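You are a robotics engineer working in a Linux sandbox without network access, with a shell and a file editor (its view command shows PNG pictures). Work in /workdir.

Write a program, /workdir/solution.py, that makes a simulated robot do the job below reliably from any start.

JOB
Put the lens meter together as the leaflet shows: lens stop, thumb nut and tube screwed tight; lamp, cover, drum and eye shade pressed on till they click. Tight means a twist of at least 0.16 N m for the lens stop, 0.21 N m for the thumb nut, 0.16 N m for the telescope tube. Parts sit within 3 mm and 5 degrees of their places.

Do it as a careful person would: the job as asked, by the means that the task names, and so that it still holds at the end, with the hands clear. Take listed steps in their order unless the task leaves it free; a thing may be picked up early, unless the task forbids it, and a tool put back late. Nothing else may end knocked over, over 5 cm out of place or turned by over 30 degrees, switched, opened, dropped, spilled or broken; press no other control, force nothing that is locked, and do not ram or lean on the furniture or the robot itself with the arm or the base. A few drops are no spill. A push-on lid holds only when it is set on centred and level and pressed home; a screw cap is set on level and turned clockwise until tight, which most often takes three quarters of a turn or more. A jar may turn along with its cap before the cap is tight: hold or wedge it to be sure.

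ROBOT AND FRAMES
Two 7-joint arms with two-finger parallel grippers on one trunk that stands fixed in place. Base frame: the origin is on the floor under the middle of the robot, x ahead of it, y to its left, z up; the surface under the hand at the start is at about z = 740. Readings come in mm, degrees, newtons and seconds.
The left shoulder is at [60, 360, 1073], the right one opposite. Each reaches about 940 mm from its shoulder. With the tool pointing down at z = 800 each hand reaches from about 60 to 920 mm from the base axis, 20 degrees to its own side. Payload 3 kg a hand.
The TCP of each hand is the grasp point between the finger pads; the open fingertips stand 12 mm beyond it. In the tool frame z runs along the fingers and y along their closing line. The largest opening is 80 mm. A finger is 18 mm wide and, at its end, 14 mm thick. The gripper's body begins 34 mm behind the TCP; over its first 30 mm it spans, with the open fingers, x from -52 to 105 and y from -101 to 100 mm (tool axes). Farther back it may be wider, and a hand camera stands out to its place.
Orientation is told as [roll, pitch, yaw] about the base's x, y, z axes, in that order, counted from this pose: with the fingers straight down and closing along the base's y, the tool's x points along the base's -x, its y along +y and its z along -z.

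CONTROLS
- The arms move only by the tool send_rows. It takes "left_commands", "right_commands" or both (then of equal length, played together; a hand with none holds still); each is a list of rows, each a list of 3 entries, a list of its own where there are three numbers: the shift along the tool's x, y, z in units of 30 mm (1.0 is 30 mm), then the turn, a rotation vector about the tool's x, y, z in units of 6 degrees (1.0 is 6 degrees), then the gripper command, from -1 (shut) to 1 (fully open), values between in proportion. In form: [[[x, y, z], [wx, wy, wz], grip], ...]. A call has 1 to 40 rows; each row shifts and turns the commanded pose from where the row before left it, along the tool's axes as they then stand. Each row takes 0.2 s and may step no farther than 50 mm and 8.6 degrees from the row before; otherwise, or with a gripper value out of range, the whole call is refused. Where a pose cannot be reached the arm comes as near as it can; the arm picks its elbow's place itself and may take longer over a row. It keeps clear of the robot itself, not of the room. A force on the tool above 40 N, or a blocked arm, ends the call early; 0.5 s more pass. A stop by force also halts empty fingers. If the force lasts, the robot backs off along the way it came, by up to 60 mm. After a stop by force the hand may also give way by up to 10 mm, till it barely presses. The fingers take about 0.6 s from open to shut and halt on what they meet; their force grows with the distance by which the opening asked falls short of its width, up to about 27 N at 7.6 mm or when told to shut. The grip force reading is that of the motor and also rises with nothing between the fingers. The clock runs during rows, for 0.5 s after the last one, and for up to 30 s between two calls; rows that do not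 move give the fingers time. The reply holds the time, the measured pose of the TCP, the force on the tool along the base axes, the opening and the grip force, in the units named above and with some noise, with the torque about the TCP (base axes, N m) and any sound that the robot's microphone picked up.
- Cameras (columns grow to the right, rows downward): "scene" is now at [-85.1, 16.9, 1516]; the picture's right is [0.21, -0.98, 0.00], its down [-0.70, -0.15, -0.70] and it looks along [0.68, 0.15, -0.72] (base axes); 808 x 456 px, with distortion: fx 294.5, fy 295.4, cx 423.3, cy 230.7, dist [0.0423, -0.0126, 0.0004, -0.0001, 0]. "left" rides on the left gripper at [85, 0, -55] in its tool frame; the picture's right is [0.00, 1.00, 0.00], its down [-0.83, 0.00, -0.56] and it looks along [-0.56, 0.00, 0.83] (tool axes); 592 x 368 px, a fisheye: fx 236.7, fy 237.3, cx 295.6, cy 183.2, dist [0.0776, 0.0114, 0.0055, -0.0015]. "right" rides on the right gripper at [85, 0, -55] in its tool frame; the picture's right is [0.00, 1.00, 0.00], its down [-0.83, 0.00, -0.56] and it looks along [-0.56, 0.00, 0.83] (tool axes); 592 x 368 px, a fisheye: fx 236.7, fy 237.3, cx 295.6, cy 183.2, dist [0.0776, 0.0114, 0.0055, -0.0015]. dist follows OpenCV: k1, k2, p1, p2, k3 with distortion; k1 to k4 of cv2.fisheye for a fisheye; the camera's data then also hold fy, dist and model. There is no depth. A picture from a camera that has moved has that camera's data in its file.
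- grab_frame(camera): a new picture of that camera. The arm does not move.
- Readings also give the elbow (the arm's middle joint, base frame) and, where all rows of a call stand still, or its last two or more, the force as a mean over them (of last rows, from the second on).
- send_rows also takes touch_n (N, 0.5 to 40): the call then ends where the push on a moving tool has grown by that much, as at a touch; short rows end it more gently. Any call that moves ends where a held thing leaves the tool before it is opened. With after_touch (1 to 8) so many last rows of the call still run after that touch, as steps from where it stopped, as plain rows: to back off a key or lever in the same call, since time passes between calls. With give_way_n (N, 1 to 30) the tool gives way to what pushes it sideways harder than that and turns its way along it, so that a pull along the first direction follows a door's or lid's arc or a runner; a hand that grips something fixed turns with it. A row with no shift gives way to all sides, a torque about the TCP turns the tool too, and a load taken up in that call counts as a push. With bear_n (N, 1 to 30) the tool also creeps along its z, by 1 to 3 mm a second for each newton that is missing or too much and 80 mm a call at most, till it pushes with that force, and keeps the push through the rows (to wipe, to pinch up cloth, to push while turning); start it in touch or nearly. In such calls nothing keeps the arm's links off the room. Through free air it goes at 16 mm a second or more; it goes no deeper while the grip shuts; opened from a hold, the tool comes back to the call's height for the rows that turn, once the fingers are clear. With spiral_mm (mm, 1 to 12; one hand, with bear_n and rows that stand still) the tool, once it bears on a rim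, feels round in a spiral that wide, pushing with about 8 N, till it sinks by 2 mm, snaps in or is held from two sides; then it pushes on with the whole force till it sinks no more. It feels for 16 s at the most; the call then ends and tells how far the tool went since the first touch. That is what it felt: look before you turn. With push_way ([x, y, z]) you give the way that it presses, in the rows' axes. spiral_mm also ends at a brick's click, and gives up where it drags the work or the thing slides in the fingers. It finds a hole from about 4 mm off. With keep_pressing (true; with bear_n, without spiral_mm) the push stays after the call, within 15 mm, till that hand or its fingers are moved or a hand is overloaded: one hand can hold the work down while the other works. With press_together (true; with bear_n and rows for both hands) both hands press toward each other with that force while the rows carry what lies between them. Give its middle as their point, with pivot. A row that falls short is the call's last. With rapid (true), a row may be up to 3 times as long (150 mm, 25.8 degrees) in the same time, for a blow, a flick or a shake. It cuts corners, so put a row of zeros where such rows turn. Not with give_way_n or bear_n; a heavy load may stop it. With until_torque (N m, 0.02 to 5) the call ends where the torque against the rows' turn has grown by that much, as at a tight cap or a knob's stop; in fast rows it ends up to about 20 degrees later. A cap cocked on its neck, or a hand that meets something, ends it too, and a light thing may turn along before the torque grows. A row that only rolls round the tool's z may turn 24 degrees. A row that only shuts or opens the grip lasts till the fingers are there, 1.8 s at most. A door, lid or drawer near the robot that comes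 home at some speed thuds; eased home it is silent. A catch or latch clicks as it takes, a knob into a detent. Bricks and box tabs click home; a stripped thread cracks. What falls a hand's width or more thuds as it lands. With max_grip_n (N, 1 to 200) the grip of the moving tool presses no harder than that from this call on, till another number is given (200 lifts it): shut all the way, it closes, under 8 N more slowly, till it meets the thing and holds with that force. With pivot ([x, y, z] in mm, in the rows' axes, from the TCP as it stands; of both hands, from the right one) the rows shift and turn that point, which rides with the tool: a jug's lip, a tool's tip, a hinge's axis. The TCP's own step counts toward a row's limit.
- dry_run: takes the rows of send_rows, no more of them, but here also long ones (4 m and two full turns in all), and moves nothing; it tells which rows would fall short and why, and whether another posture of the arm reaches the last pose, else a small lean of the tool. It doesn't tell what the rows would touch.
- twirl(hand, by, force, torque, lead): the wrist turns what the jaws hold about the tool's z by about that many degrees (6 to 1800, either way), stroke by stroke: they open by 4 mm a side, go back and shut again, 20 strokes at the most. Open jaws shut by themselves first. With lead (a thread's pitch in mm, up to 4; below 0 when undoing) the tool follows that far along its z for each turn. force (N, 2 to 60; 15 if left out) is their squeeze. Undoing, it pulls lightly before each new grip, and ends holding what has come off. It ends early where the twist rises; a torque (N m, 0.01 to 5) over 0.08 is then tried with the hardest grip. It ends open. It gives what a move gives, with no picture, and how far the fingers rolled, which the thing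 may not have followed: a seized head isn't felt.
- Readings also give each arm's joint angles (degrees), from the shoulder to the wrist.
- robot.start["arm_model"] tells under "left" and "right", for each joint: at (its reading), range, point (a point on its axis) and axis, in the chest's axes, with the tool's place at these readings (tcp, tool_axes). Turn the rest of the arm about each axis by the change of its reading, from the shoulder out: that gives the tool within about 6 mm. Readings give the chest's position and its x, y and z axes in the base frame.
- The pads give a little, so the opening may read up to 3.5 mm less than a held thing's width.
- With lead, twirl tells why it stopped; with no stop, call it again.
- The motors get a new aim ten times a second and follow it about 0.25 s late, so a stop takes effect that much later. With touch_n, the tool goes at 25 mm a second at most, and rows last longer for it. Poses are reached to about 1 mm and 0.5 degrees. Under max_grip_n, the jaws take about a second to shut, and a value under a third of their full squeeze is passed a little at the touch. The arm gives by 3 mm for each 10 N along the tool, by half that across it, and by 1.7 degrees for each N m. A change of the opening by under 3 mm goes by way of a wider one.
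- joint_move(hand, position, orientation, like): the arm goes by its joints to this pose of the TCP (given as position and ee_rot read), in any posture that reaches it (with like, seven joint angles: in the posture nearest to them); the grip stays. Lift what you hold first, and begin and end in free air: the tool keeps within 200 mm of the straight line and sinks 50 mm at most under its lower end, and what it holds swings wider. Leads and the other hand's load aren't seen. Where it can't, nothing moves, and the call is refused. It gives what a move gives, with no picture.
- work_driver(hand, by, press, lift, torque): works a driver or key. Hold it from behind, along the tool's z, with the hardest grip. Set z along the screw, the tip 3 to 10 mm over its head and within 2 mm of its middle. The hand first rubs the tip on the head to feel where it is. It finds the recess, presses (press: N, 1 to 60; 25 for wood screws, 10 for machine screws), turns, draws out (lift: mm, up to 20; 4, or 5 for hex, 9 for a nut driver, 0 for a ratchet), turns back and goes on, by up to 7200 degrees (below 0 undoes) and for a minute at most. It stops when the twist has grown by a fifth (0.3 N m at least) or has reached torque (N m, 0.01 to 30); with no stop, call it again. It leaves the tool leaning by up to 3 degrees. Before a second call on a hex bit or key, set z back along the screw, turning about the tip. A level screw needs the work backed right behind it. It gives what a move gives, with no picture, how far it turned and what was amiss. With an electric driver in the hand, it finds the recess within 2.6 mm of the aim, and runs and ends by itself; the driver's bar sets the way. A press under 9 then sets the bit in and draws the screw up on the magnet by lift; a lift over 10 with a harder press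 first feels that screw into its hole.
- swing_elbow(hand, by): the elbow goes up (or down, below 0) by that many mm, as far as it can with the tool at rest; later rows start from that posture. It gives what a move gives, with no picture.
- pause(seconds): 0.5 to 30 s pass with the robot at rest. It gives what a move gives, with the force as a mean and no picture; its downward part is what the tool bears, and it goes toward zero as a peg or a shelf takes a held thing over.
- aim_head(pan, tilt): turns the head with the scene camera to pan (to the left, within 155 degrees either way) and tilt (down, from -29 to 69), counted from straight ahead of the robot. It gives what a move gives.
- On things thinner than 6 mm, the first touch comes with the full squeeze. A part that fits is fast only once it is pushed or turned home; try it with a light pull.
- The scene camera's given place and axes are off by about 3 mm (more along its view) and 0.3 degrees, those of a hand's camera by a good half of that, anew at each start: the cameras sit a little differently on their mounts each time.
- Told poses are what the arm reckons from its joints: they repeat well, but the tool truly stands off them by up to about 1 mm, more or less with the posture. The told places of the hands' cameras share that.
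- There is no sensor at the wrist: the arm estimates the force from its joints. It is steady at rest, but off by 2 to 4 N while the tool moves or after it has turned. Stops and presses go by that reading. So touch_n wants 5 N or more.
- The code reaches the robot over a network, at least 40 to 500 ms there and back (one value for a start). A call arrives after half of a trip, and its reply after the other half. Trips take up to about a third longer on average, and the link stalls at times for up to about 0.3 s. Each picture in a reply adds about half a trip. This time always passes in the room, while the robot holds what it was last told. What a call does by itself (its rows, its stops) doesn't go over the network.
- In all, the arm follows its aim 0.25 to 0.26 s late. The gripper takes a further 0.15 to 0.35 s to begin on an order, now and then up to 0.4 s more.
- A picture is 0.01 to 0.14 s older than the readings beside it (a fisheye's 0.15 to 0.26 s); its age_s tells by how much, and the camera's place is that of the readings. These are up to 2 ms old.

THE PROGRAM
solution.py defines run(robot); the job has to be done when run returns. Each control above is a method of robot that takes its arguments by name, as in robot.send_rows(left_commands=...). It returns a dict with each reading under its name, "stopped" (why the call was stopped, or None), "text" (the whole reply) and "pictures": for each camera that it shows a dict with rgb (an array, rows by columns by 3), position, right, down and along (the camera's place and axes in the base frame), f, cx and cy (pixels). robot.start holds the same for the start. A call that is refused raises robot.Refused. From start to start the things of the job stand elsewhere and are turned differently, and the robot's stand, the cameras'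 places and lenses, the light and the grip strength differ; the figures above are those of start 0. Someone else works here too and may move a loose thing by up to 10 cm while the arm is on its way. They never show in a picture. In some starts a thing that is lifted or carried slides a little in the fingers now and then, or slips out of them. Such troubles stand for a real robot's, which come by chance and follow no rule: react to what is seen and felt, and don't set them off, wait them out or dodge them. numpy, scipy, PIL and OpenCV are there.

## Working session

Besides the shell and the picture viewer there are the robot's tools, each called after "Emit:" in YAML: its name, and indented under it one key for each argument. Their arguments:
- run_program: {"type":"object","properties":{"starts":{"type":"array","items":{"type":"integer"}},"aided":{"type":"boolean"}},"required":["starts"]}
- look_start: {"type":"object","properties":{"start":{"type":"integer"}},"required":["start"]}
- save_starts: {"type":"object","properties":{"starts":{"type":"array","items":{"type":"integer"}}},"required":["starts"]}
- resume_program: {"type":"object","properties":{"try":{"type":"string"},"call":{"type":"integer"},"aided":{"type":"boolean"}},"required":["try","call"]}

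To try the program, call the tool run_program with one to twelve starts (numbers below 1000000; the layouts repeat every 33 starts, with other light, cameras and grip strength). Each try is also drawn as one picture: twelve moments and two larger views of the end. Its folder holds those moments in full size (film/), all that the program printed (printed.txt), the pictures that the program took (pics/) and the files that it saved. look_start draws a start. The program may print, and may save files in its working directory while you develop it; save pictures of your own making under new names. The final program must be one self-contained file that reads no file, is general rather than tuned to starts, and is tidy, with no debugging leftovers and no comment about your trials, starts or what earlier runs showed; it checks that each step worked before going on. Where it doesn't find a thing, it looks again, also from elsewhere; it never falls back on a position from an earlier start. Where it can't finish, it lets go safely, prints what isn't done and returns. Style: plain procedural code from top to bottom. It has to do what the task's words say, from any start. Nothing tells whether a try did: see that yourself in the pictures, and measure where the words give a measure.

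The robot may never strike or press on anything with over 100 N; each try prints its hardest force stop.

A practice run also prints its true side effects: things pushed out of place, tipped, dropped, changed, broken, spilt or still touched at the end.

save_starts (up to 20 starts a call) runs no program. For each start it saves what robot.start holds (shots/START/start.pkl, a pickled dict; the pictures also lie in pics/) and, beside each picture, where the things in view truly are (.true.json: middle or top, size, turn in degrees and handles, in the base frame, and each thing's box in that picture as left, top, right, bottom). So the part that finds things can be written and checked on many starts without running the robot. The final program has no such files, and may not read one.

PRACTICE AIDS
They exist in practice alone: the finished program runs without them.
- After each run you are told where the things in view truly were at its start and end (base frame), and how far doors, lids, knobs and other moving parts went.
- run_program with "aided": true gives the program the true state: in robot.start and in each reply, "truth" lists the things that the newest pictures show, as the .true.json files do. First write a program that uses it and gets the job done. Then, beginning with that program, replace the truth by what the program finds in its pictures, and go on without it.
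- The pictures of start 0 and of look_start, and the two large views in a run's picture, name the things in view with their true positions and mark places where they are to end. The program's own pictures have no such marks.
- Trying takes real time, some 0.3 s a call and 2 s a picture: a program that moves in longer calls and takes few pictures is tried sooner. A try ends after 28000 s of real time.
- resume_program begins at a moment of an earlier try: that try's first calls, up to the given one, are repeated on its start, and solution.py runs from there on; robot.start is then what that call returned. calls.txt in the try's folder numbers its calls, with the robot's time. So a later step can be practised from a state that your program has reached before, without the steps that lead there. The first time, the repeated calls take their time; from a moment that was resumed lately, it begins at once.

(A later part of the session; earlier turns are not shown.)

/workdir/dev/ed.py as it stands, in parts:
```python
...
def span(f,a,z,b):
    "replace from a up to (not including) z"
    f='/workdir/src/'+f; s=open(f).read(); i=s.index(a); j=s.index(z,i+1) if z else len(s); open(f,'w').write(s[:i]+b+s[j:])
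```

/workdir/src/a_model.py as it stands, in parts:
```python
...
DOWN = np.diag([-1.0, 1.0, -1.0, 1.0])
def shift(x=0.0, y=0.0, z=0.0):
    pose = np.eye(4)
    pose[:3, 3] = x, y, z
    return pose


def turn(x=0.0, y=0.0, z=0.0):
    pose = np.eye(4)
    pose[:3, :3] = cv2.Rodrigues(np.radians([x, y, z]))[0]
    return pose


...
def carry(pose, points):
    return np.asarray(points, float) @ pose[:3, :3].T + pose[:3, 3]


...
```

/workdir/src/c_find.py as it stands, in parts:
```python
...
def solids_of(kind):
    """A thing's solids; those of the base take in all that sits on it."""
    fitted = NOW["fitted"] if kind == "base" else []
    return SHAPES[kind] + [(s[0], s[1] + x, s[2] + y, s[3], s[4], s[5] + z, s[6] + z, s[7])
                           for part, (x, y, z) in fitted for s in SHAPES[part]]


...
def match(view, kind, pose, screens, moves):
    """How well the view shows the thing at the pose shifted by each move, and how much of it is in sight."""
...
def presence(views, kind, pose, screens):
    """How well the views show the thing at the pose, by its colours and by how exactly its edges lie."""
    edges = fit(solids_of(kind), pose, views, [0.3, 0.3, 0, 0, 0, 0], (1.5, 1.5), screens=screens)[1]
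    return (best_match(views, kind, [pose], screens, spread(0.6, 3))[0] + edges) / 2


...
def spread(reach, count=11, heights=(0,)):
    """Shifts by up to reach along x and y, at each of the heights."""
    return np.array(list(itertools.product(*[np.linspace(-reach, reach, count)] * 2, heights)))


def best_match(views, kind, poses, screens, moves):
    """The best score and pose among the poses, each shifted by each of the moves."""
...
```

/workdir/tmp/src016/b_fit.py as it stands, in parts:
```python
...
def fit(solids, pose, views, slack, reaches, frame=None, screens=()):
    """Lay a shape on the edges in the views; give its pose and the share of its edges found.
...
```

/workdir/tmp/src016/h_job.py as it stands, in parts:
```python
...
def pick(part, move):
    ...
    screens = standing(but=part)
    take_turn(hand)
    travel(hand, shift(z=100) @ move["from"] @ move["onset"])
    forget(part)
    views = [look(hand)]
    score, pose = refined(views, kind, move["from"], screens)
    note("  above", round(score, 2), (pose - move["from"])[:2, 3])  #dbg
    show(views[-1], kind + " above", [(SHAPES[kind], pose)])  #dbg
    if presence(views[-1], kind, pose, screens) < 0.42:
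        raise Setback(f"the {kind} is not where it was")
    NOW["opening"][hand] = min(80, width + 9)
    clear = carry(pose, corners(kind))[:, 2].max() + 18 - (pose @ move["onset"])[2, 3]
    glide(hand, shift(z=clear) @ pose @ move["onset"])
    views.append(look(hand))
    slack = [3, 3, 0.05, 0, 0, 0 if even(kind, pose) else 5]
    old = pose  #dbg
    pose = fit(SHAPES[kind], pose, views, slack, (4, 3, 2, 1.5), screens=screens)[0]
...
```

```bash
cd /workdir && cat dev/debug.py dev/build.py dev/env.py dev/ed.py dev/mock.py dev/drop.py dev/x5.py dev/cases.py dev/u1.py dev/t8.py dev/c.py dev/q.py
```

```text
# ================= dev only =================
import pickle as _pk, sys as _sys, time as _time, traceback as _tb, os as _os, glob as _glob
np.set_printoptions(precision=2, suppress=True, linewidth=200)
DEV = {"n": 0, "views": [], "k": 0}
def note(*a, quiet=False):
    quiet or print(*a, file=DEV["log"], flush=True); print(*a, file=DEV["full"], flush=True)
_STD = ('stops so far','stopped','text','clock','pictures','truth','chest position','chest axes','head pan, tilt')
def note_reply(control, arguments, r):
    h = "left" if "left_commands" in arguments else "right" if "right_commands" in arguments else arguments.get("hand", NOW.get("hand") or "left")
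    a = {k: (len(v) if k.endswith("commands") else np.round(v, 2).tolist() if not isinstance(v, (str, bool)) else v) for k, v in arguments.items()}
    extra = {k: v for k, v in r.items() if k not in _STD and not k.startswith(("left_", "right_", "stopped")) and "joints allow" not in k}
    print(f"      #{DEV['n']} {r['clock']} {control[:6]} {a} p{r[h+'_position']} r{r[h+'_ee_rot']} F{r[h+'_wrist_force']} T{r[h+'_wrist_torque']} w{r[h+'_gripper_width']} g{r[h+'_grip_force']} q{np.round(r[h+'_joint angles']).astype(int).tolist()}", r["stopped"] or "", extra or "", file=DEV["full"], flush=True)
    if extra or r["stopped"]: print(f"    #{DEV['n']}", (r["stopped"] or "").split("): ")[-1].replace("the force on the tool changed by as much as was asked", "touch").replace("the commanded pose now lies on the row's line, as far along as the tool got", "line"), extra or "", file=DEV["log"], flush=True)
def note_miss(a, b): print("        miss", (a - b)[:3, 3], turn_of(a @ inverse(b)), file=DEV["full"], flush=True)
def note_view(view):
    view["n"] = DEV["n"]; view["truth"] = DEV.get("truth")
    DEV["views"].append(dict({k: v for k, v in view.items() if k != "rgb"}, rgb=cv2.imencode(".png", np.uint8(view["rgb"]), [cv2.IMWRITE_PNG_COMPRESSION, 1])[1]))
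    with open("views.bin", "ab") as f: _pk.dump(DEV["views"][-1], f)
    DEV["views"][-1] = None
def show(view, tag, items):
    uv = np.vstack([outline(view, s, T, [own_hand(view)] + [o for o in items if o[1] is not T])[1] for s, T in items] + [np.zeros((0, 2))])
    last = outline(view, *items[-1], [])[1]
    DEV.setdefault("shows", []).append((view["n"], tag, uv, last, items))
def note_route(kind, p):
    A, B = p["from"] @ p["onset"], p["to"] @ p["grip"]
    pitch = lambda T: np.degrees(np.arctan2(-T[2, 0], -T[2, 2]))
    note(f"{kind} #{DEV['n']} t={NOW['reading']['clock']} {p['hand']} pitch {pitch(A):.0f}->{pitch(B):.0f} yaw {yaw_of(A):.0f}->{yaw_of(B):.0f} w{p['width']} cost {cost_of(p):.1f}", "" if np.allclose(p["grip"], p["onset"]) else "SLANT %s" % turn_of(p["onset"] @ inverse(p["grip"])).round(), "" if p["seats"] else "VIA %s" % p["to"][:2, 3])
def note_part(tag, score, kind, pose): note(tag, kind, round(score, 2), carry(pose, middle(kind)).round(), "" if pose[2, 2] > 0.99 else "up %s" % pose[2, :3])
def final_look():
    try:
        views = views_from(viewpoints(carry(NOW["base"], (0, -20, 120)), 170, 2))
        for hand in HANDS: park(hand)
    except Exception: note(_tb.format_exc())
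def checkpoint(tag, **more):
    _pk.dump(({k: v for k, v in NOW.items() if k not in ("robot", "creases")}, more), open(f"ck_{DEV['n']}.pkl", "wb"))
    print("checkpoint", tag, DEV["n"], file=DEV["full"], flush=True)
def resumed(robot):
    if robot.start["clock"] < 0.5: return False
    state, DEV["more"] = _pk.loads(RESUME)
    NOW.update(state, robot=robot, creases={}); DEV["n"] = RESUME_N
    for k, v in NOW.pop("camera fix", {}).items(): NOW["mount"][k] = NOW["mount"].get(k, v) @ v
    return True
class _Count:
    def __init__(self, robot): self._r = robot
    def __getattr__(self, k):
        v = getattr(self._r, k)
        if k in ("start", "Refused"): return v
        def f(**kw):
            DEV["n"] += 1
            r = v(**kw)
            if k == "grab_frame": DEV["truth"] = r.get("truth")
            return r
        return f
_run = run
def run(robot):
    DEV["log"] = open("log.txt", "w"); DEV["full"] = open("full.txt", "w"); t = _time.time()
    try: _run(_Count(robot))
    except Exception: note(_tb.format_exc()); print("CRASH")
    note("END real", round(_time.time() - t), "cpu", round(_time.process_time()), "clock", NOW["reading"]["clock"], "calls", DEV["n"], "pics", len(DEV["views"]))
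    _pk.dump((DEV["views"], DEV.get("shows", []), {k: v for k, v in NOW.items() if k not in ("robot", "creases")}), open("views.pkl", "wb"))
"""build.py [final] | [resume RUN N] [+extra.py]"""
import glob, sys, re
a=[x for x in sys.argv[1:] if not x.startswith('+')]; extra=[x[1:] for x in sys.argv[1:] if x.startswith('+')]
src='\n\n'.join(open(f).read() for f in sorted(glob.glob('/workdir/src/[a-z]_*.py')))
if a[:1]==['final']:
    out=[];ded=None
    for l in src.split('\n'):
        ind=len(l)-len(l.lstrip())
        if ded is not None and l.strip() and ind<=ded: ded=None
        if l.endswith('#dbg'):
            if l.strip().startswith('if not resumed'): ded=ind
            continue
        out.append(l[4:] if ded is not None else l)
    src='\n'.join(out)
else:
    for e in extra: src+='\n\n'+open('/workdir/dev/'+e).read()
    src+=open('/workdir/dev/debug.py').read()
    if a[:1]==['resume']:
        src+=f"\nRESUME_N={a[2]}\nRESUME="+repr(open(glob.glob(f'/workdir/runs/{a[1]}*/ck_{a[2]}.pkl')[0],'rb').read())+'\n'
compile(src,'solution.py','exec'); open('/workdir/solution.py','w').write(src); print(len(src.split('\n')),'lines')
import glob, pickle, json, sys, os, time
for _f in sorted(glob.glob('/workdir/src/[a-z]_*.py')): exec(compile(open(_f).read(), _f, 'exec'))
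np.set_printoptions(precision=2, suppress=True, linewidth=170)
def grid(ims, n):
    h=max(i.shape[0] for i in ims); w=max(i.shape[1] for i in ims)
    ims=[cv2.copyMakeBorder(np.ascontiguousarray(i),0,h-i.shape[0],0,w-i.shape[1],cv2.BORDER_CONSTANT) for i in ims]
    while len(ims)%n: ims.append(np.zeros_like(ims[0]))
    return np.vstack([np.hstack(ims[i:i+n]) for i in range(0,len(ims),n)])
def lab(im,t):
    im=np.ascontiguousarray(im); cv2.putText(im,str(t),(3,14),0,0.45,(0,0,0),3); cv2.putText(im,str(t),(3,14),0,0.45,(0,255,255),1); return im
def rd(r,h):
    T=shift(*r[h+'_position']); T[:3,:3]=Rotation.from_euler('xyz',r[h+'_ee_rot'],degrees=True).as_matrix(); return T@DOWN
KIND={'meter base':'base','battery':'battery','axis wheel':'wheel','marker pad':'pad','lens table':'table','marker arm':'arm','marker pin':'pin','telescope bridge':'bridge','eyepiece':'eyepiece','battery cover':'cover','target lamp':'lamp','lens stop':'stop','power drum':'drum','thumb nut':'nut'}
def true_pose(t):
    k=KIND[t['name']]
    return k, shift(t['centre'][0],t['centre'][1],t['foot_top_z'][0])@turn(z=t['yaw'])@shift(0,{'arm':33,'bridge':38.5}.get(k,0))
def truths(s):
    th={(t['name'],tuple(t['centre'])):t for f in glob.glob(f'/workdir/shots/{s%33}/pics/*.true.json') for t in json.load(open(f))['things']}
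    return [true_pose(t) for t in th.values()]
def init(s):
    import types
    d=pickle.load(open(f'/workdir/shots/{s}/start.pkl','rb')); NOW.clear()
    return d,wake(types.SimpleNamespace(start=d))
def load8(s):
    def T(p,R):
        M=shift(*p); M[:3,:3]=R; return M
    return [dict(make_view(h,p,T(*q) if q else NOW['chest'],w),tag=t) for t,h,p,q,_,w in pickle.load(open(f'/workdir/runs/008_start{s}/pics.pkl','rb'))]
def draw(view,items,size=None,pad=8,screens=None,z=2):
    uvs=[outline(view,s,T,[own_hand(view)] if screens is None else screens)[1] for s,T in items]
    uv=np.vstack(uvs+[np.zeros((0,2))]); lo=np.zeros(2,int); hi=np.array(view['rgb'].shape[1::-1])
    if size and len(uv):
        lo=np.maximum(uv.min(0)-pad,0).astype(int); hi=(uv.max(0)+pad).astype(int)
    if size: z=size/max(hi-lo)
    im=cv2.resize(np.uint8(view['rgb'])[lo[1]:hi[1],lo[0]:hi[0],::-1],None,fx=z,fy=z,interpolation=cv2.INTER_CUBIC)
    for u in (uv-lo+0.5)*z-0.5: cv2.circle(im,tuple((u*16).astype(int)),9,(255,0,255),-1,cv2.LINE_AA,4)
    return np.ascontiguousarray(im[::-1,::-1])
S8=(0,1,2,4,6,9,11,31)
def note(*a,**k): pass
note_reply=note_view=note_miss=show=note
def world(s):
    "room from start pictures + truth"
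    d,vs=init(s); NOW['mat']=pickle.load(open('/workdir/tmp/rooms.pkl','rb'))[s][0]
    NOW['reading']=d; NOW['chest']=shift(*d['chest position']); NOW['arms']={h:dict(d['arm_model'][h],tool=inverse(NOW['chest'])@tool(h)) for h in HANDS}
    tr=truths(s); NOW['base']=[T for k,T in tr if k=='base'][0]; NOW['loose']=[dict(kind=k,pose=T) for k,T in tr if k!='base']; NOW['fitted']=[]; NOW['hand']='left'
class Views(dict):
    def __getitem__(self,n):
        v=dict.__getitem__(self,n); return dict(v,rgb=np.float32(cv2.imdecode(v['rgb'],1)))
def load(run):
    d=glob.glob(f'/workdir/runs/{run}')[0]; V=Views(); f=open(d+'/views.bin','rb')
    try:
        while 1: v=pickle.load(f); V[v['n']]=v
    except EOFError: pass
    _,S,N=pickle.load(open(d+'/views.pkl','rb')); NOW.clear(); NOW.update(N,creases={}); return V,S
def state(run,n):
    d=glob.glob(f'/workdir/runs/{run}')[0]; k=max(m for m in [int(f.split('_')[-1][:-4]) for f in glob.glob(d+'/ck_*')] if m<=n)
    NOW.update(pickle.load(open(f'{d}/ck_{k}.pkl','rb'))[0])
def sub(f,a,b):
    f='/workdir/src/'+f; s=open(f).read(); assert s.count(a)==1,(f,a,s.count(a)); open(f,'w').write(s.replace(a,b))
def span(f,a,z,b):
    "replace from a up to (not including) z"
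    f='/workdir/src/'+f; s=open(f).read(); i=s.index(a); j=s.index(z,i+1) if z else len(s); open(f,'w').write(s[:i]+b+s[j:])
"""mock.py START [slip-kinds...]: logic test of solution.py on a crude kinematic stand-in"""
from env import *
import types, runpy
s=int(sys.argv[1]); slips=list(sys.argv[2:]); rng=np.random.default_rng(s)
world(s); d=NOW['reading']; NOW['failed']={h:[] for h in HANDS}
for k in wanted(): NOW['loose'].append(dict(kind=k,pose=shift(*free_spots(k,relief(),np.arange(-100,130,20),1)[0])))
parts=NOW['loose']; base=NOW['base']; mat=NOW['mat']
T={h:tool(h) for h in HANDS}; W={h:80. for h in HANDS}; H={h:None for h in HANDS}; S=dict(t=0.,hard=True)
Minv=np.linalg.inv(np.float32([[1/3,1,-0.5],[1/3,-1,-0.5],[1/3,0,1]]))
def col(p): l,_,r,b,_,_=PAINTS[p or 'steel']; return np.exp(np.array([l+4.85+(0.25 if p in(None,'steel') else 0),r,b])@Minv)-10
def render(h):
    pic=dict(d['pictures'][h]); v=make_view(h,pic,T[h],W[h]); px=lattice(np.arange(592),np.arange(368))[...,:2].swapaxes(0,1).reshape(-1,2)
    rays=to_rays(v,px); eye=eye_pose(v)[:3,3]; D=np.full(len(rays),np.inf); C=np.tile([150.,138,116],(len(rays),1))
    pads=[("box",0.4,sd*(W[h]/2+4.1),17.5,8.2,-5.6,10,"black") for sd in(-1,1)]
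    for sol,P in [(SHAPES['mat'],mat),(SHAPES['base'],base),(pads,T[h])]+[(SHAPES[p['kind']],p['pose']) for p in parts]:
        q=carry(P,creases(sol,4.)[:,:3]); c=unit(q.mean(0)-eye); m=np.flatnonzero(rays@c>(unit(q-eye)@c).min()-0.003)
        if not len(m): continue
        dep,wh=cast(sol,P,eye,rays[m]); ok=dep<D[m]; m,dep,wh=m[ok],dep[ok],wh[ok]; D[m]=dep
        loc=carry(inverse(P),eye+rays[m]*dep[:,None]); A=np.array([x[1:7] for x in sol],float)[wh]
        flat=np.minimum(abs(loc[:,2]-A[:,4]),abs(loc[:,2]-A[:,5]))<0.1; xs=abs(abs(loc[:,0]-A[:,0])-A[:,2]/2)<0.1
        C[m]=np.array([col(x[7]) if x[7] or not hollow(x) else col('black') for x in sol])[wh]*np.where(flat,1.08,np.where(xs,0.72,0.86))[:,None]
    pic['rgb']=np.uint8(np.clip(cv2.GaussianBlur(C.reshape(368,592,3),(0,0),0.8)+rng.normal(0,1.5,(368,592,3)),0,255)); return pic
def reply(stopped=None,**k):
    r=dict(d,stopped=stopped,clock=round(S['t'],1),**k); r.pop('arm_model')
    for h in HANDS:
        r[h+'_position']=T[h][:3,3].round(1).tolist(); r[h+'_ee_rot']=Rotation.from_matrix((T[h]@DOWN)[:3,:3]).as_euler('xyz',degrees=True).round(1).tolist(); r[h+'_gripper_width']=round(W[h],1)
        r[h+'_wrist_torque']=[0,0,0.4 if H[h] and S['hard'] else 0]
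    return r
class Refused(Exception): pass
def send_rows(touch_n=None,rapid=False,max_grip_n=None,bear_n=None,spiral_mm=None,push_way=None,**k):
    (key,rows),=k.items(); h=key.split('_')[0]; assert 1<=len(rows)<=40; json.dumps(rows)
    if max_grip_n: S['hard']=max_grip_n>50
    for sh,tu,g in rows:
        if np.linalg.norm(sh)*30>50*(1+2*rapid) or np.linalg.norm(tu)*6>8.6*(1+2*rapid): print('ROW TOO LONG',sh,tu); raise Refused('row too long')
    S['t']+=0.8
    for sh,tu,g in rows:
        S['t']+=0.2; old=T[h]; T[h]=T[h]@shift(*np.array(sh)*30)@turn(*np.array(tu)*6); w=(g+1)*40
        if H[h] and w>W[h]:
            p=H[h][0]; H[h]=None
            if p.get('seat') is not None: p['pose'][2,3]=p['seat']
        if not H[h]:
            for p in parts if w<W[h]-3 else []:
                ws=[max(W[h]/2-cast(SHAPES[p['kind']],p['pose'],carry(T[h],(x,sd*W[h]/2,z)),-sd*T[h][None,:3,1])[0][0] for x in(-8,-4,0,4,8) for z in(-6,0,6,11)) for sd in(-1,1)] if apart(p['pose'],T[h])[0]<120 else [-1,-1]
                if sum(ws)>w: W[h]=sum(ws); H[h]=(p,shift(0,(ws[0]-ws[1])/2,0)@inverse(T[h])@p['pose'],T[h][2,3])
            if not H[h]: W[h]=w
        if H[h]:
            p=H[h][0]; p['pose']=T[h]@H[h][1]
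            if p['kind'] in slips and T[h][2,3]>H[h][2]+25:
                slips.remove(p['kind']); R=rests(p['kind']); H[h]=None; W[h]=0.; NOW['loose']=[q for q in parts if q is not p]; c=p['pose'][:2,3].copy()
                while 1:
                    p['pose']=shift(*c+rng.normal(0,25,2),740)@turn(z=rng.uniform(0,360))@R[rng.integers(1,len(R))]
                    if relief()[0][cells(carry(p['pose'],corners(p['kind'])))].max()<741: break
                print('DROP',p['kind'],carry(p['pose'],middle(p['kind'])),p['pose'][2,:3]); return reply('the held thing left the tool')
            for kind,seat,e in STEPS:
                off=carry(inverse(base),p['pose'][:3,3])-seat
                if kind==p['kind'] and np.hypot(*off[:2])<2 and off[2]<LET_GO.get(kind,0)+2 and p['pose'][2,2]>0.99:
                    p['seat']=740+seat[2]; dz=LET_GO.get(kind,0)-off[2]
                    if touch_n and dz>0 and kind!='wheel':
                        T[h]=shift(z=dz)@T[h]; p['pose']=T[h]@H[h][1]; return reply("touch; row's line",**({'heard':'snap'} if kind in PRESSED else {}))
    return reply()
def joint_move(hand,position,orientation,like): T[hand]=rd({'_position':position,'_ee_rot':orientation},''); return reply()
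robot=types.SimpleNamespace(start=d,Refused=Refused,send_rows=send_rows,joint_move=joint_move,dry_run=lambda **k:{},pause=lambda seconds:reply(),grab_frame=lambda camera:{'pictures':{camera:render(camera)}})
os.makedirs(f'/workdir/runs/mock{s}',exist_ok=True); os.chdir(f'/workdir/runs/mock{s}'); os.system('rm -f *')
runpy.run_path('/workdir/solution.py')['run'](robot)
_travel = travel
def travel(hand, goal):
    load = NOW["load"]
    if not load or not DEV.get("drop"): return _travel(hand, goal)
    DEV["drop"] = False; rng = DEV["rng"]
    legs = legs_through(hand, [goal])
    if not legs or falls_short(hand, legs): legs = [(NOW["aim"][hand], shift(z=70) @ NOW["aim"][hand], 0)]
    poses = along(legs); z = np.array([p[2, 3] for p in poses]) - NOW["aim"][hand][2, 3]
    k = int(np.argmax(z > min(z.max() - 1, rng.uniform(25, 100)))) if rng.random() < 0.55 else int(rng.integers(3, len(poses)))
    play(hand, poses[:max(0, k - 3)])
    rest = (poses + poses[-1:] * 3)[max(0, k - 3):k + 3]
    tilt = unit(rng.normal(size=3) * [1, 1, 0]) * rng.uniform(2, 12)
    rest = [p @ turn(*tilt * min(1, (i + 1) / 4)) for i, p in enumerate(rest)]
    rows = rows_through(hand, rest)
    for r in rows[-4:]: r[2] = float(min(1, (load["width"] + 6) / 40 - 1))
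    NOW["load"], NOW["opening"][hand] = None, load["width"] + 6
    call("send_rows", **{f"{hand}_commands": rows}, rapid=True); relax(hand)
    note("DROP", load["kind"], DEV["n"], poses[k][:3, 3].round())
    raise Setback("test drop")
NAMES = {'battery': 'battery', 'wheel': 'axis wheel', 'pad': 'marker pad', 'table': 'lens table', 'arm': 'marker arm', 'pin': 'marker pin', 'bridge': 'telescope bridge', 'eyepiece': 'eyepiece', 'cover': 'battery cover', 'lamp': 'target lamp', 'stop': 'lens stop', 'drum': 'power drum'}
def assemble():
    rng = DEV["rng"] = np.random.default_rng(int(abs(NOW["base"][:2, 3]).sum() * 10))
    order = [STEPS[i] for i in rng.permutation(18)]
    order = [s for s in order if s[0] not in NAMES] + [s for s in order if s[0] in NAMES]
    for i, (kind, seat, entry) in enumerate(order):
        try:
            part, move = next_move(kind, seat); note_route(kind, move); pick(part, move)
            DEV["drop"] = True
            travel(move["hand"], shift(z=entry - seat[2] + 12) @ move["to"] @ inverse(NOW["load"]["held"]))
        except Setback as e:
            note("SETBACK", e); DEV["drop"] = False
            try: recover()
            except Setback: pass
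        if kind not in wanted(): continue
        try:
            checkpoint("fallen", kind=kind); note("CASE", DEV["n"], kind)
            if kind not in NAMES:
                search(overview(), [])
            else:
                if i % 5 == 2: overview()
                cs = []
                for cam in (NOW["hand"], "scene"):
                    NOW["robot"].grab_frame(camera=cam)
                    cs = [np.array(t["centre"]) for t in DEV["truth"] if t["name"] == NAMES[kind]]
                    cs = [c for c in cs if all(np.linalg.norm(carry(p["pose"], middle(kind))[:2] - c[:2]) > 12 for p in NOW["loose"] if p["kind"] == kind)]
                    if cs: break
                note("TRUE", kind, cs)
                if cs and cs[0][2] > 700:
                    inspect(cs[0])
                    if kind in wanted(): note("UNSEEN"); NOW["loose"].append({"kind": kind, "pose": shift(*cs[0] - middle(kind)), "fake": True})
        except Setback as e: note("SETBACK", e)
        if kind in wanted(): note("LOST"); NOW["loose"].append({"kind": kind, "pose": shift(10, 0, 0), "fake": True})
    overview()
def final_look(): pass
from env import *
import re
def cases(run):
    out=[];c=None
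    for l in open(f'/workdir/runs/{run}/log.txt'):
        w=l.split()
        if l.startswith('CASE'): c=dict(run=run,n=int(w[1]),kind=w[2],true=None,found=None,end=10**6,points=[]); out.append(c)
        elif c is None: continue
        elif l.startswith('TRUE') and 'array' in l: c['true']=np.array(eval(re.search(r'array\((\[.*?\])',l)[1]))
        elif l.startswith('  inspect') and c['end']>10**5: c['points'].append(np.array(l.split('[')[1].split(']')[0].split(),float))
        elif l.startswith('found '+c['kind']): c['found']=l[6:].strip()
        elif re.match(r'\w+ #\d+ t=',l) and c['end']>10**5: c['end']=int(w[1][1:])
    return out
RUNS=sorted(r.split('/')[-1] for r in glob.glob('/workdir/runs/018*'))
def close_views(V,c):
    p=c['points'][-1]; ns=[n for n in sorted(V) if c['n']<n<=c['end'] and dict.__getitem__(V,n)['width']>75]
    ns=[n for n in ns if np.linalg.norm(carry(inverse(dict.__getitem__(V,n)['tool']),p)[:2])<6]
    return [V[n] for n in ns[-3:]]
def crop(v,p,r,size,items=()):
    u=to_pixels(v,p); rr=r*v['f']/np.linalg.norm(eye_pose(v)[:3,3]-p); z=size/2/rr; M=np.array([[-z,0,size/2+z*u[0]],[0,-z,size/2+z*u[1]]])
    im=cv2.warpAffine(np.uint8(v['rgb'])[...,::-1],M,(size,size),flags=cv2.INTER_CUBIC)
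    for s,P in items:
        for q in outline(v,s,P,[own_hand(v),(solids_of('base'),NOW['base'])])[1]@M[:,:2].T+M[:,2]: cv2.circle(im,tuple((q*16).astype(int)),7,(255,0,255),-1,cv2.LINE_AA,4)
    return im
def centre(k,P): q=carry(P,corners(k)); return (q.min(0)+q.max(0))/2
from cases import *
ALL=pickle.load(open('/workdir/tmp/cases.pkl','rb')); part=int(sys.argv[1]); out=[]
for r in RUNS[part::2]:
    V,S=load(r)
    for c in [c for c in ALL if c['run']==r]:
        state(r,c['n']); NOW['loose']=[p for p in NOW['loose'] if not p.get('fake')]
        vs=[V[n] for n in c['views']]; k=c['kind']; pt=c['points'][-1]; sc=standing(); w=lambda q:np.linalg.norm((q-pt)[:2])<70
        t=time.time(); A=[(presence(vs,k,P,sc),s,P) for s,P in candidates(vs,k,[shift(z=TABLE_Z)@x for x in rests(k)],sc,w)]; t1=time.time()-t
        t=time.time(); cr=crossings(vs,k,sc,w); B=[(presence(vs,k,P,sc),best_match(vs,k,[P],sc,spread(.6,3))[0],P) for P in tumbled(vs,k,sc,w)]
        out.append(dict(c,A=sorted(A,key=lambda e:-e[0]),B=sorted(B,key=lambda e:-e[0]),cr=cr,t=(t1,time.time()-t)))
        pickle.dump(out,open(f'/workdir/tmp/u1_{part}.pkl','wb'))
from env import *
def pitch(T): return np.degrees(np.arctan2(-T[2,0],-T[2,2]))
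for s in map(int,sys.argv[1:]):
    world(s); t=time.time(); o=[]
    for kind,seat,entry in STEPS:
        c=[p for p in NOW['loose'] if p['kind']==kind] or [dict(kind=kind,pose=shift(*free_spots(kind,relief(),[0],1)[0]))]
        p=plan(c[0],seat)
        if p is None: o.append(kind+':NONE')
        elif not p['seats'] or p['costs'][0]>9: o.append(f"{kind[:3]}:{p['hand'][0]}{pitch(p['grip']):.0f}"+('' if p['seats'] else 'VIA')+('' if np.allclose(p['grip'],p['onset']) else str(turn_of(p['onset']@inverse(p['grip'])).round()))+f"({p['costs'][0]:.0f},{p['least']:.0f})")
        NOW['loose']=[q for q in NOW['loose'] if q is not c[0]]; NOW['fitted'].append((kind,seat))
    print(s,NOW['base'][:2,3].round(),round(yaw_of(NOW['base'])+90),' '.join(o),round(time.time()-t),'s',flush=True)
"""c.py RUN a b : compact calls"""
from q import *
for r in rows(glob.glob('/workdir/runs/'+sys.argv[1])[0]):
    if int(sys.argv[2])<=r['n']<=int(sys.argv[3]):
        print(r['n'],r['t'],re.sub(r"[{}' ]|_commands|position.*","",r['a'])[:40],r['p'],r['r'],'F',r['F'],'T',r['T'],r['w'],r['g'],*([r['q']] if len(sys.argv)>4 else []),re.sub(r"stopped.*?hand\): |the commanded pose.*?(got|one)|the force on the tool changed by as much as was asked","~",r['s'])[:90])
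import re,sys,glob,numpy as np
def rows(run):
    for l in open(run+'/full.txt'):
        m=re.match(r"\s+#(\d+) (\S+) (\S+) (\{.*?\}) p(\[.*?\]) r(\[.*?\]) F(\[.*?\]) T(\[.*?\]) w(\S+) g(\S+) q(\[.*?\])(.*)",l)
        if m: yield dict(n=int(m[1]),t=float(m[2]),c=m[3],h='L' if 'left' in m[4] else 'R' if 'right' in m[4] else '-',a=m[4],p=eval(m[5]),r=eval(m[6]),F=eval(m[7]),T=eval(m[8]),w=float(m[9]),g=float(m[10]),q=eval(m[11]),s=m[12])
if __name__=='__main__':
    for run in sorted(glob.glob('/workdir/runs/'+sys.argv[1])):
        R=[r for r in rows(run) if r['h']!='-']; Q=np.array([r['q'] for r in R])
        print(run[-12:],len(Q),'q2<0: %.2f'%(Q[:,1]<0).mean(),'|q3|>60: %.2f'%(abs(Q[:,2])>60).mean(),'q3 pct',np.percentile(Q[:,2],[0,10,50,90,100]))
```

```bash
cd /workdir && grep -n -A8 "def presence" tmp/src016/c_find.py; grep -n "presence" src/*.py | cut -c1-150; grep -h "  near" runs/018*/log.txt | awk '{print $2}' | sort -n | uniq -c | head -30 | tr '\n' ' '; echo; grep -h "  above" runs/018*/log.txt | awk '{print $2}' | sort -n | uniq -c | head -30 | tr '\n' ' '; ls runs | tr '\n' ' '; du -sh runs; df -h /workdir | tail -1
```

```text
175:def presence(view, kind, pose, screens):
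176-    """How well the view shows the thing at the pose; 1 if too little of that place is in sight to tell."""
177-    scores, share = match(view, kind, pose, screens, lattice(*[(-0.6, 0, 0.6)] * 2).reshape(-1, 3))
178-    return scores.max() if share else 1.0
179-
180-
181-def nearest_views(views, point, screens, count):
182-    views = [view for view in views if unhidden(view, point[None], [own_hand(view), *screens])[0]]
183-    return sorted(views, key=lambda view: np.linalg.norm(eye_pose(view)[:3, 3] - point))[:count]
src/c_find.py:175:def presence(views, kind, pose, screens):
src/h_job.py:15:    if presence(views[-1:], kind, pose, screens) < 0.38:
src/h_job.py:24:    note("  near", round(presence(views[-1:], kind, pose, screens), 2), (pose - old)[:2, 3])  #dbg
src/h_job.py:26:    if presence(views[-1:], kind, pose, screens) < 0.3:
src/h_job.py:71:    note("  in hand", round(share, 2), round(presence([view], kind, pose, []), 2), change[:3, 3], turn_of(change)[1].round(1), "wide",
src/h_job.py:73:    if np.any(np.greater(apart(pose, expected), (2, 2))) or presence([view], kind, pose, []) < 0.3:
      1 0.06       2 0.1       1 0.12       1 0.15       1 0.21       2 0.48       1 0.49       1 0.52       3 0.53       2 0.56       3 0.57       7 0.58       4 0.59       5 0.6       5 0.61       7 0.62       6 0.63       3 0.64      10 0.65       4 0.66       8 0.67       4 0.68       5 0.69      11 0.7       6 0.71       5 0.72       9 0.73       7 0.74       7 0.75       1 0.76 
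      1 0.12       1 0.14       1 0.16       1 0.27       1 0.41       1 0.55       1 0.56       2 0.58       2 0.59       2 0.6       1 0.61       2 0.62       3 0.64       3 0.65       5 0.66       1 0.67       2 0.68       4 0.69       1 0.7       1 0.71       5 0.72       6 0.73       7 0.74      14 0.75       9 0.76       4 0.77      13 0.78       7 0.79       5 0.8       5 0.81 003_start1 004_start7 005_start7 006_start7 007_start7 008_start0 008_start1 008_start11 008_start2 008_start31 008_start4 008_start6 008_start9 009_start7 010_start7 011_start7 012_start7 013_start15 013_start2 013_start25 013_start28 014_start15 014_start2 014_start28 014_start3 014_start4 014_start7 015_start28 015_start3 015_start4 015_start7 016_start0 016_start1 016_start10 016_start11 016_start14 016_start21 016_start29 016_start30 016_start5 016_start6 016_start8 016_start9 017_start14 017_start21 018_start12 018_start13 018_start15 018_start16 018_start17 018_start18 018_start2 018_start3 018_start4 018_start7 mock2 mock3 mock7 3.0G	runs
/dev/vda        252G  4.5G   77G   6% /
```

```bash
cd /workdir/dev && cat > /tmp/e1.py <<'EOF'
from ed import *
span('c_find.py','def presence(','def nearest_views','''def presence(view, kind, pose, screens):
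    """How well the view shows the thing at the pose; 1 if too little of that place is in sight to tell."""
    scores, share = match(view, kind, pose, screens, spread(0.6, 3))
    return scores.max() if share else 1.0


def evidence(views, kind, pose, screens):
    """How well the views show the thing at the pose, by its colours and by how exactly its edges lie."""
    edges = fit(solids_of(kind), pose, views, [0.3, 0.3, 0, 0, 0, 0], (1.5, 1.5), screens=screens)[1]
    return (best_match(views, kind, [pose], screens, spread(0.6, 3))[0] + edges) / 2


''')
s=open('/workdir/src/h_job.py').read().replace('presence(views[-1:],','presence(views[-1],').replace('presence([view],','presence(view,')
open('/workdir/src/h_job.py','w').write(s)
EOF
PYTHONPATH=. python /tmp/e1.py && cd /workdir && python dev/build.py && cd dev && cat > /tmp/t.py <<'EOF'
from env import *
# check tamp edge sign: lowest fingertip point must be at the part's top centre
for lean in (-40,0,40):
    T=shift(z=20) @ turn(z=0) @ turn(y=lean) @ DOWN @ shift(-9 * np.sign(lean), 0, -12)
    print(lean, carry(T,[(-9,0,12),(9,0,12)]))
EOF
PYTHONPATH=. python /tmp/t.py; (OMP_NUM_THREADS=1 timeout 550 python t8.py $(seq 0 2 32) > ../tmp/t8a.txt &  OMP_NUM_THREADS=1 timeout 550 python t8.py $(seq 1 2 32) > ../tmp/t8b.txt; wait); cat ../tmp/t8a.txt ../tmp/t8b.txt | sort -n
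```

```text
1958 lines
0 [733. 152.] 4 pad:r-0VIA(7,6) 11 s
1 [666. -42.] 97 whe:l-0VIA(7,7) 12 s
2 [684.  52.] 6 arm:l-16VIA(7,5) 11 s
3 [689. -16.] -4 pad:l8VIA(7,7) 11 s
4 [ 664. -110.] 0  11 s
5 [635. -73.] 7 arm:r-0VIA(8,6) 11 s
6 [ 616. -343.] 181 pad:r24VIA(11,9) arm:r8VIA(9,7) 14 s
7 [603.  62.] -1 pad:r-0VIA(7,6) 12 s
8 [659.  -4.] 2  20 s
9 [788. -18.] 3 pad:l-0VIA(7,6) 12 s
10 [714.  90.] 0  12 s
11 [511. 233.] 1 arm:r-0VIA(7,6) 37 s
12 [684.  32.] -6 arm:l-0VIA(6,5) 12 s
13 [654.  55.] -2  11 s
14 [ 630. -166.] 1 pad:l24VIA[-6. -0.  0.](18,11) 20 s
15 [ 640. -113.] -1  10 s
16 [675. -24.] 6  11 s
17 [650.   8.] -3 pad:l8VIA(8,7) 12 s
18 [678. -22.] 3 arm:r16VIA(10,8) 11 s
19 [664. -10.] 0 tab:l-0VIA(11,10) 11 s
20 [664.  40.] 0 arm:r-0VIA(7,6) 11 s
21 [ 640. -147.] 0 bat:r32[13. -0. -0.](15,0) dru:l-41(12,3) 44 s
22 [ 527. -356.] 186 arm:r-0VIA(8,7) 12 s
23 [604.  34.] -2  11 s
24 [664. -60.] 0  12 s
25 [714. -10.] 0 arm:l-0VIA(6,6) pin:NONE 33 s
26 [646. -63.] 1 tab:l-16(9,6) 11 s
27 [ 614. -160.] 0  10 s
28 [628. -11.] -8 tab:l-24(15,5) 11 s
29 [632. -63.] -1 tab:l-0[20.  3. 20.](12,6) arm:r-0VIA(6,6) pin:r-8[-13.   0.  -0.](10,0) 39 s
30 [614.  40.] 0 tab:l-0[-20.   0.   0.](11,6) 17 s
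31 [608. -67.] -2 pad:l-0VIA(7,6) 11 s
32 [614.  12.] 0  11 sTraceback (most recent call last):
  File "/tmp/t.py", line 1, in <module>
    from env import *
  File "/workdir/dev/env.py", line 2, in <module>
    for _f in sorted(glob.glob('/workdir/src/[a-z]_*.py')): exec(compile(open(_f).read(), _f, 'exec'))
                                                            ~~~~^^^^^^^^^^^^^^^^^^^^^^^^^^^^^^^^^^^^^^
  File "/workdir/src/a_model.py", line 8, in <module>
    import cv2
ModuleNotFoundError: No module named 'cv2'
```

```bash
cd /workdir/dev && PYTHONPATH=.:$PYTHONPATH python /tmp/t.py
```

```text
-40 [[  0.     0.    20.  ]
 [-13.79   0.     8.43]]
0 [[ 9.  0. 20.]
 [-9.  0. 20.]]
40 [[13.79  0.    8.43]
 [ 0.    0.   20.  ]]
```

```bash
cd /workdir && sed -i 's/@ shift(-9 \* np.sign(lean), 0, -12)/@ shift(9 * np.sign(lean), 0, -12)/' src/h_job.py && python dev/build.py
```

```text
1958 lines
```

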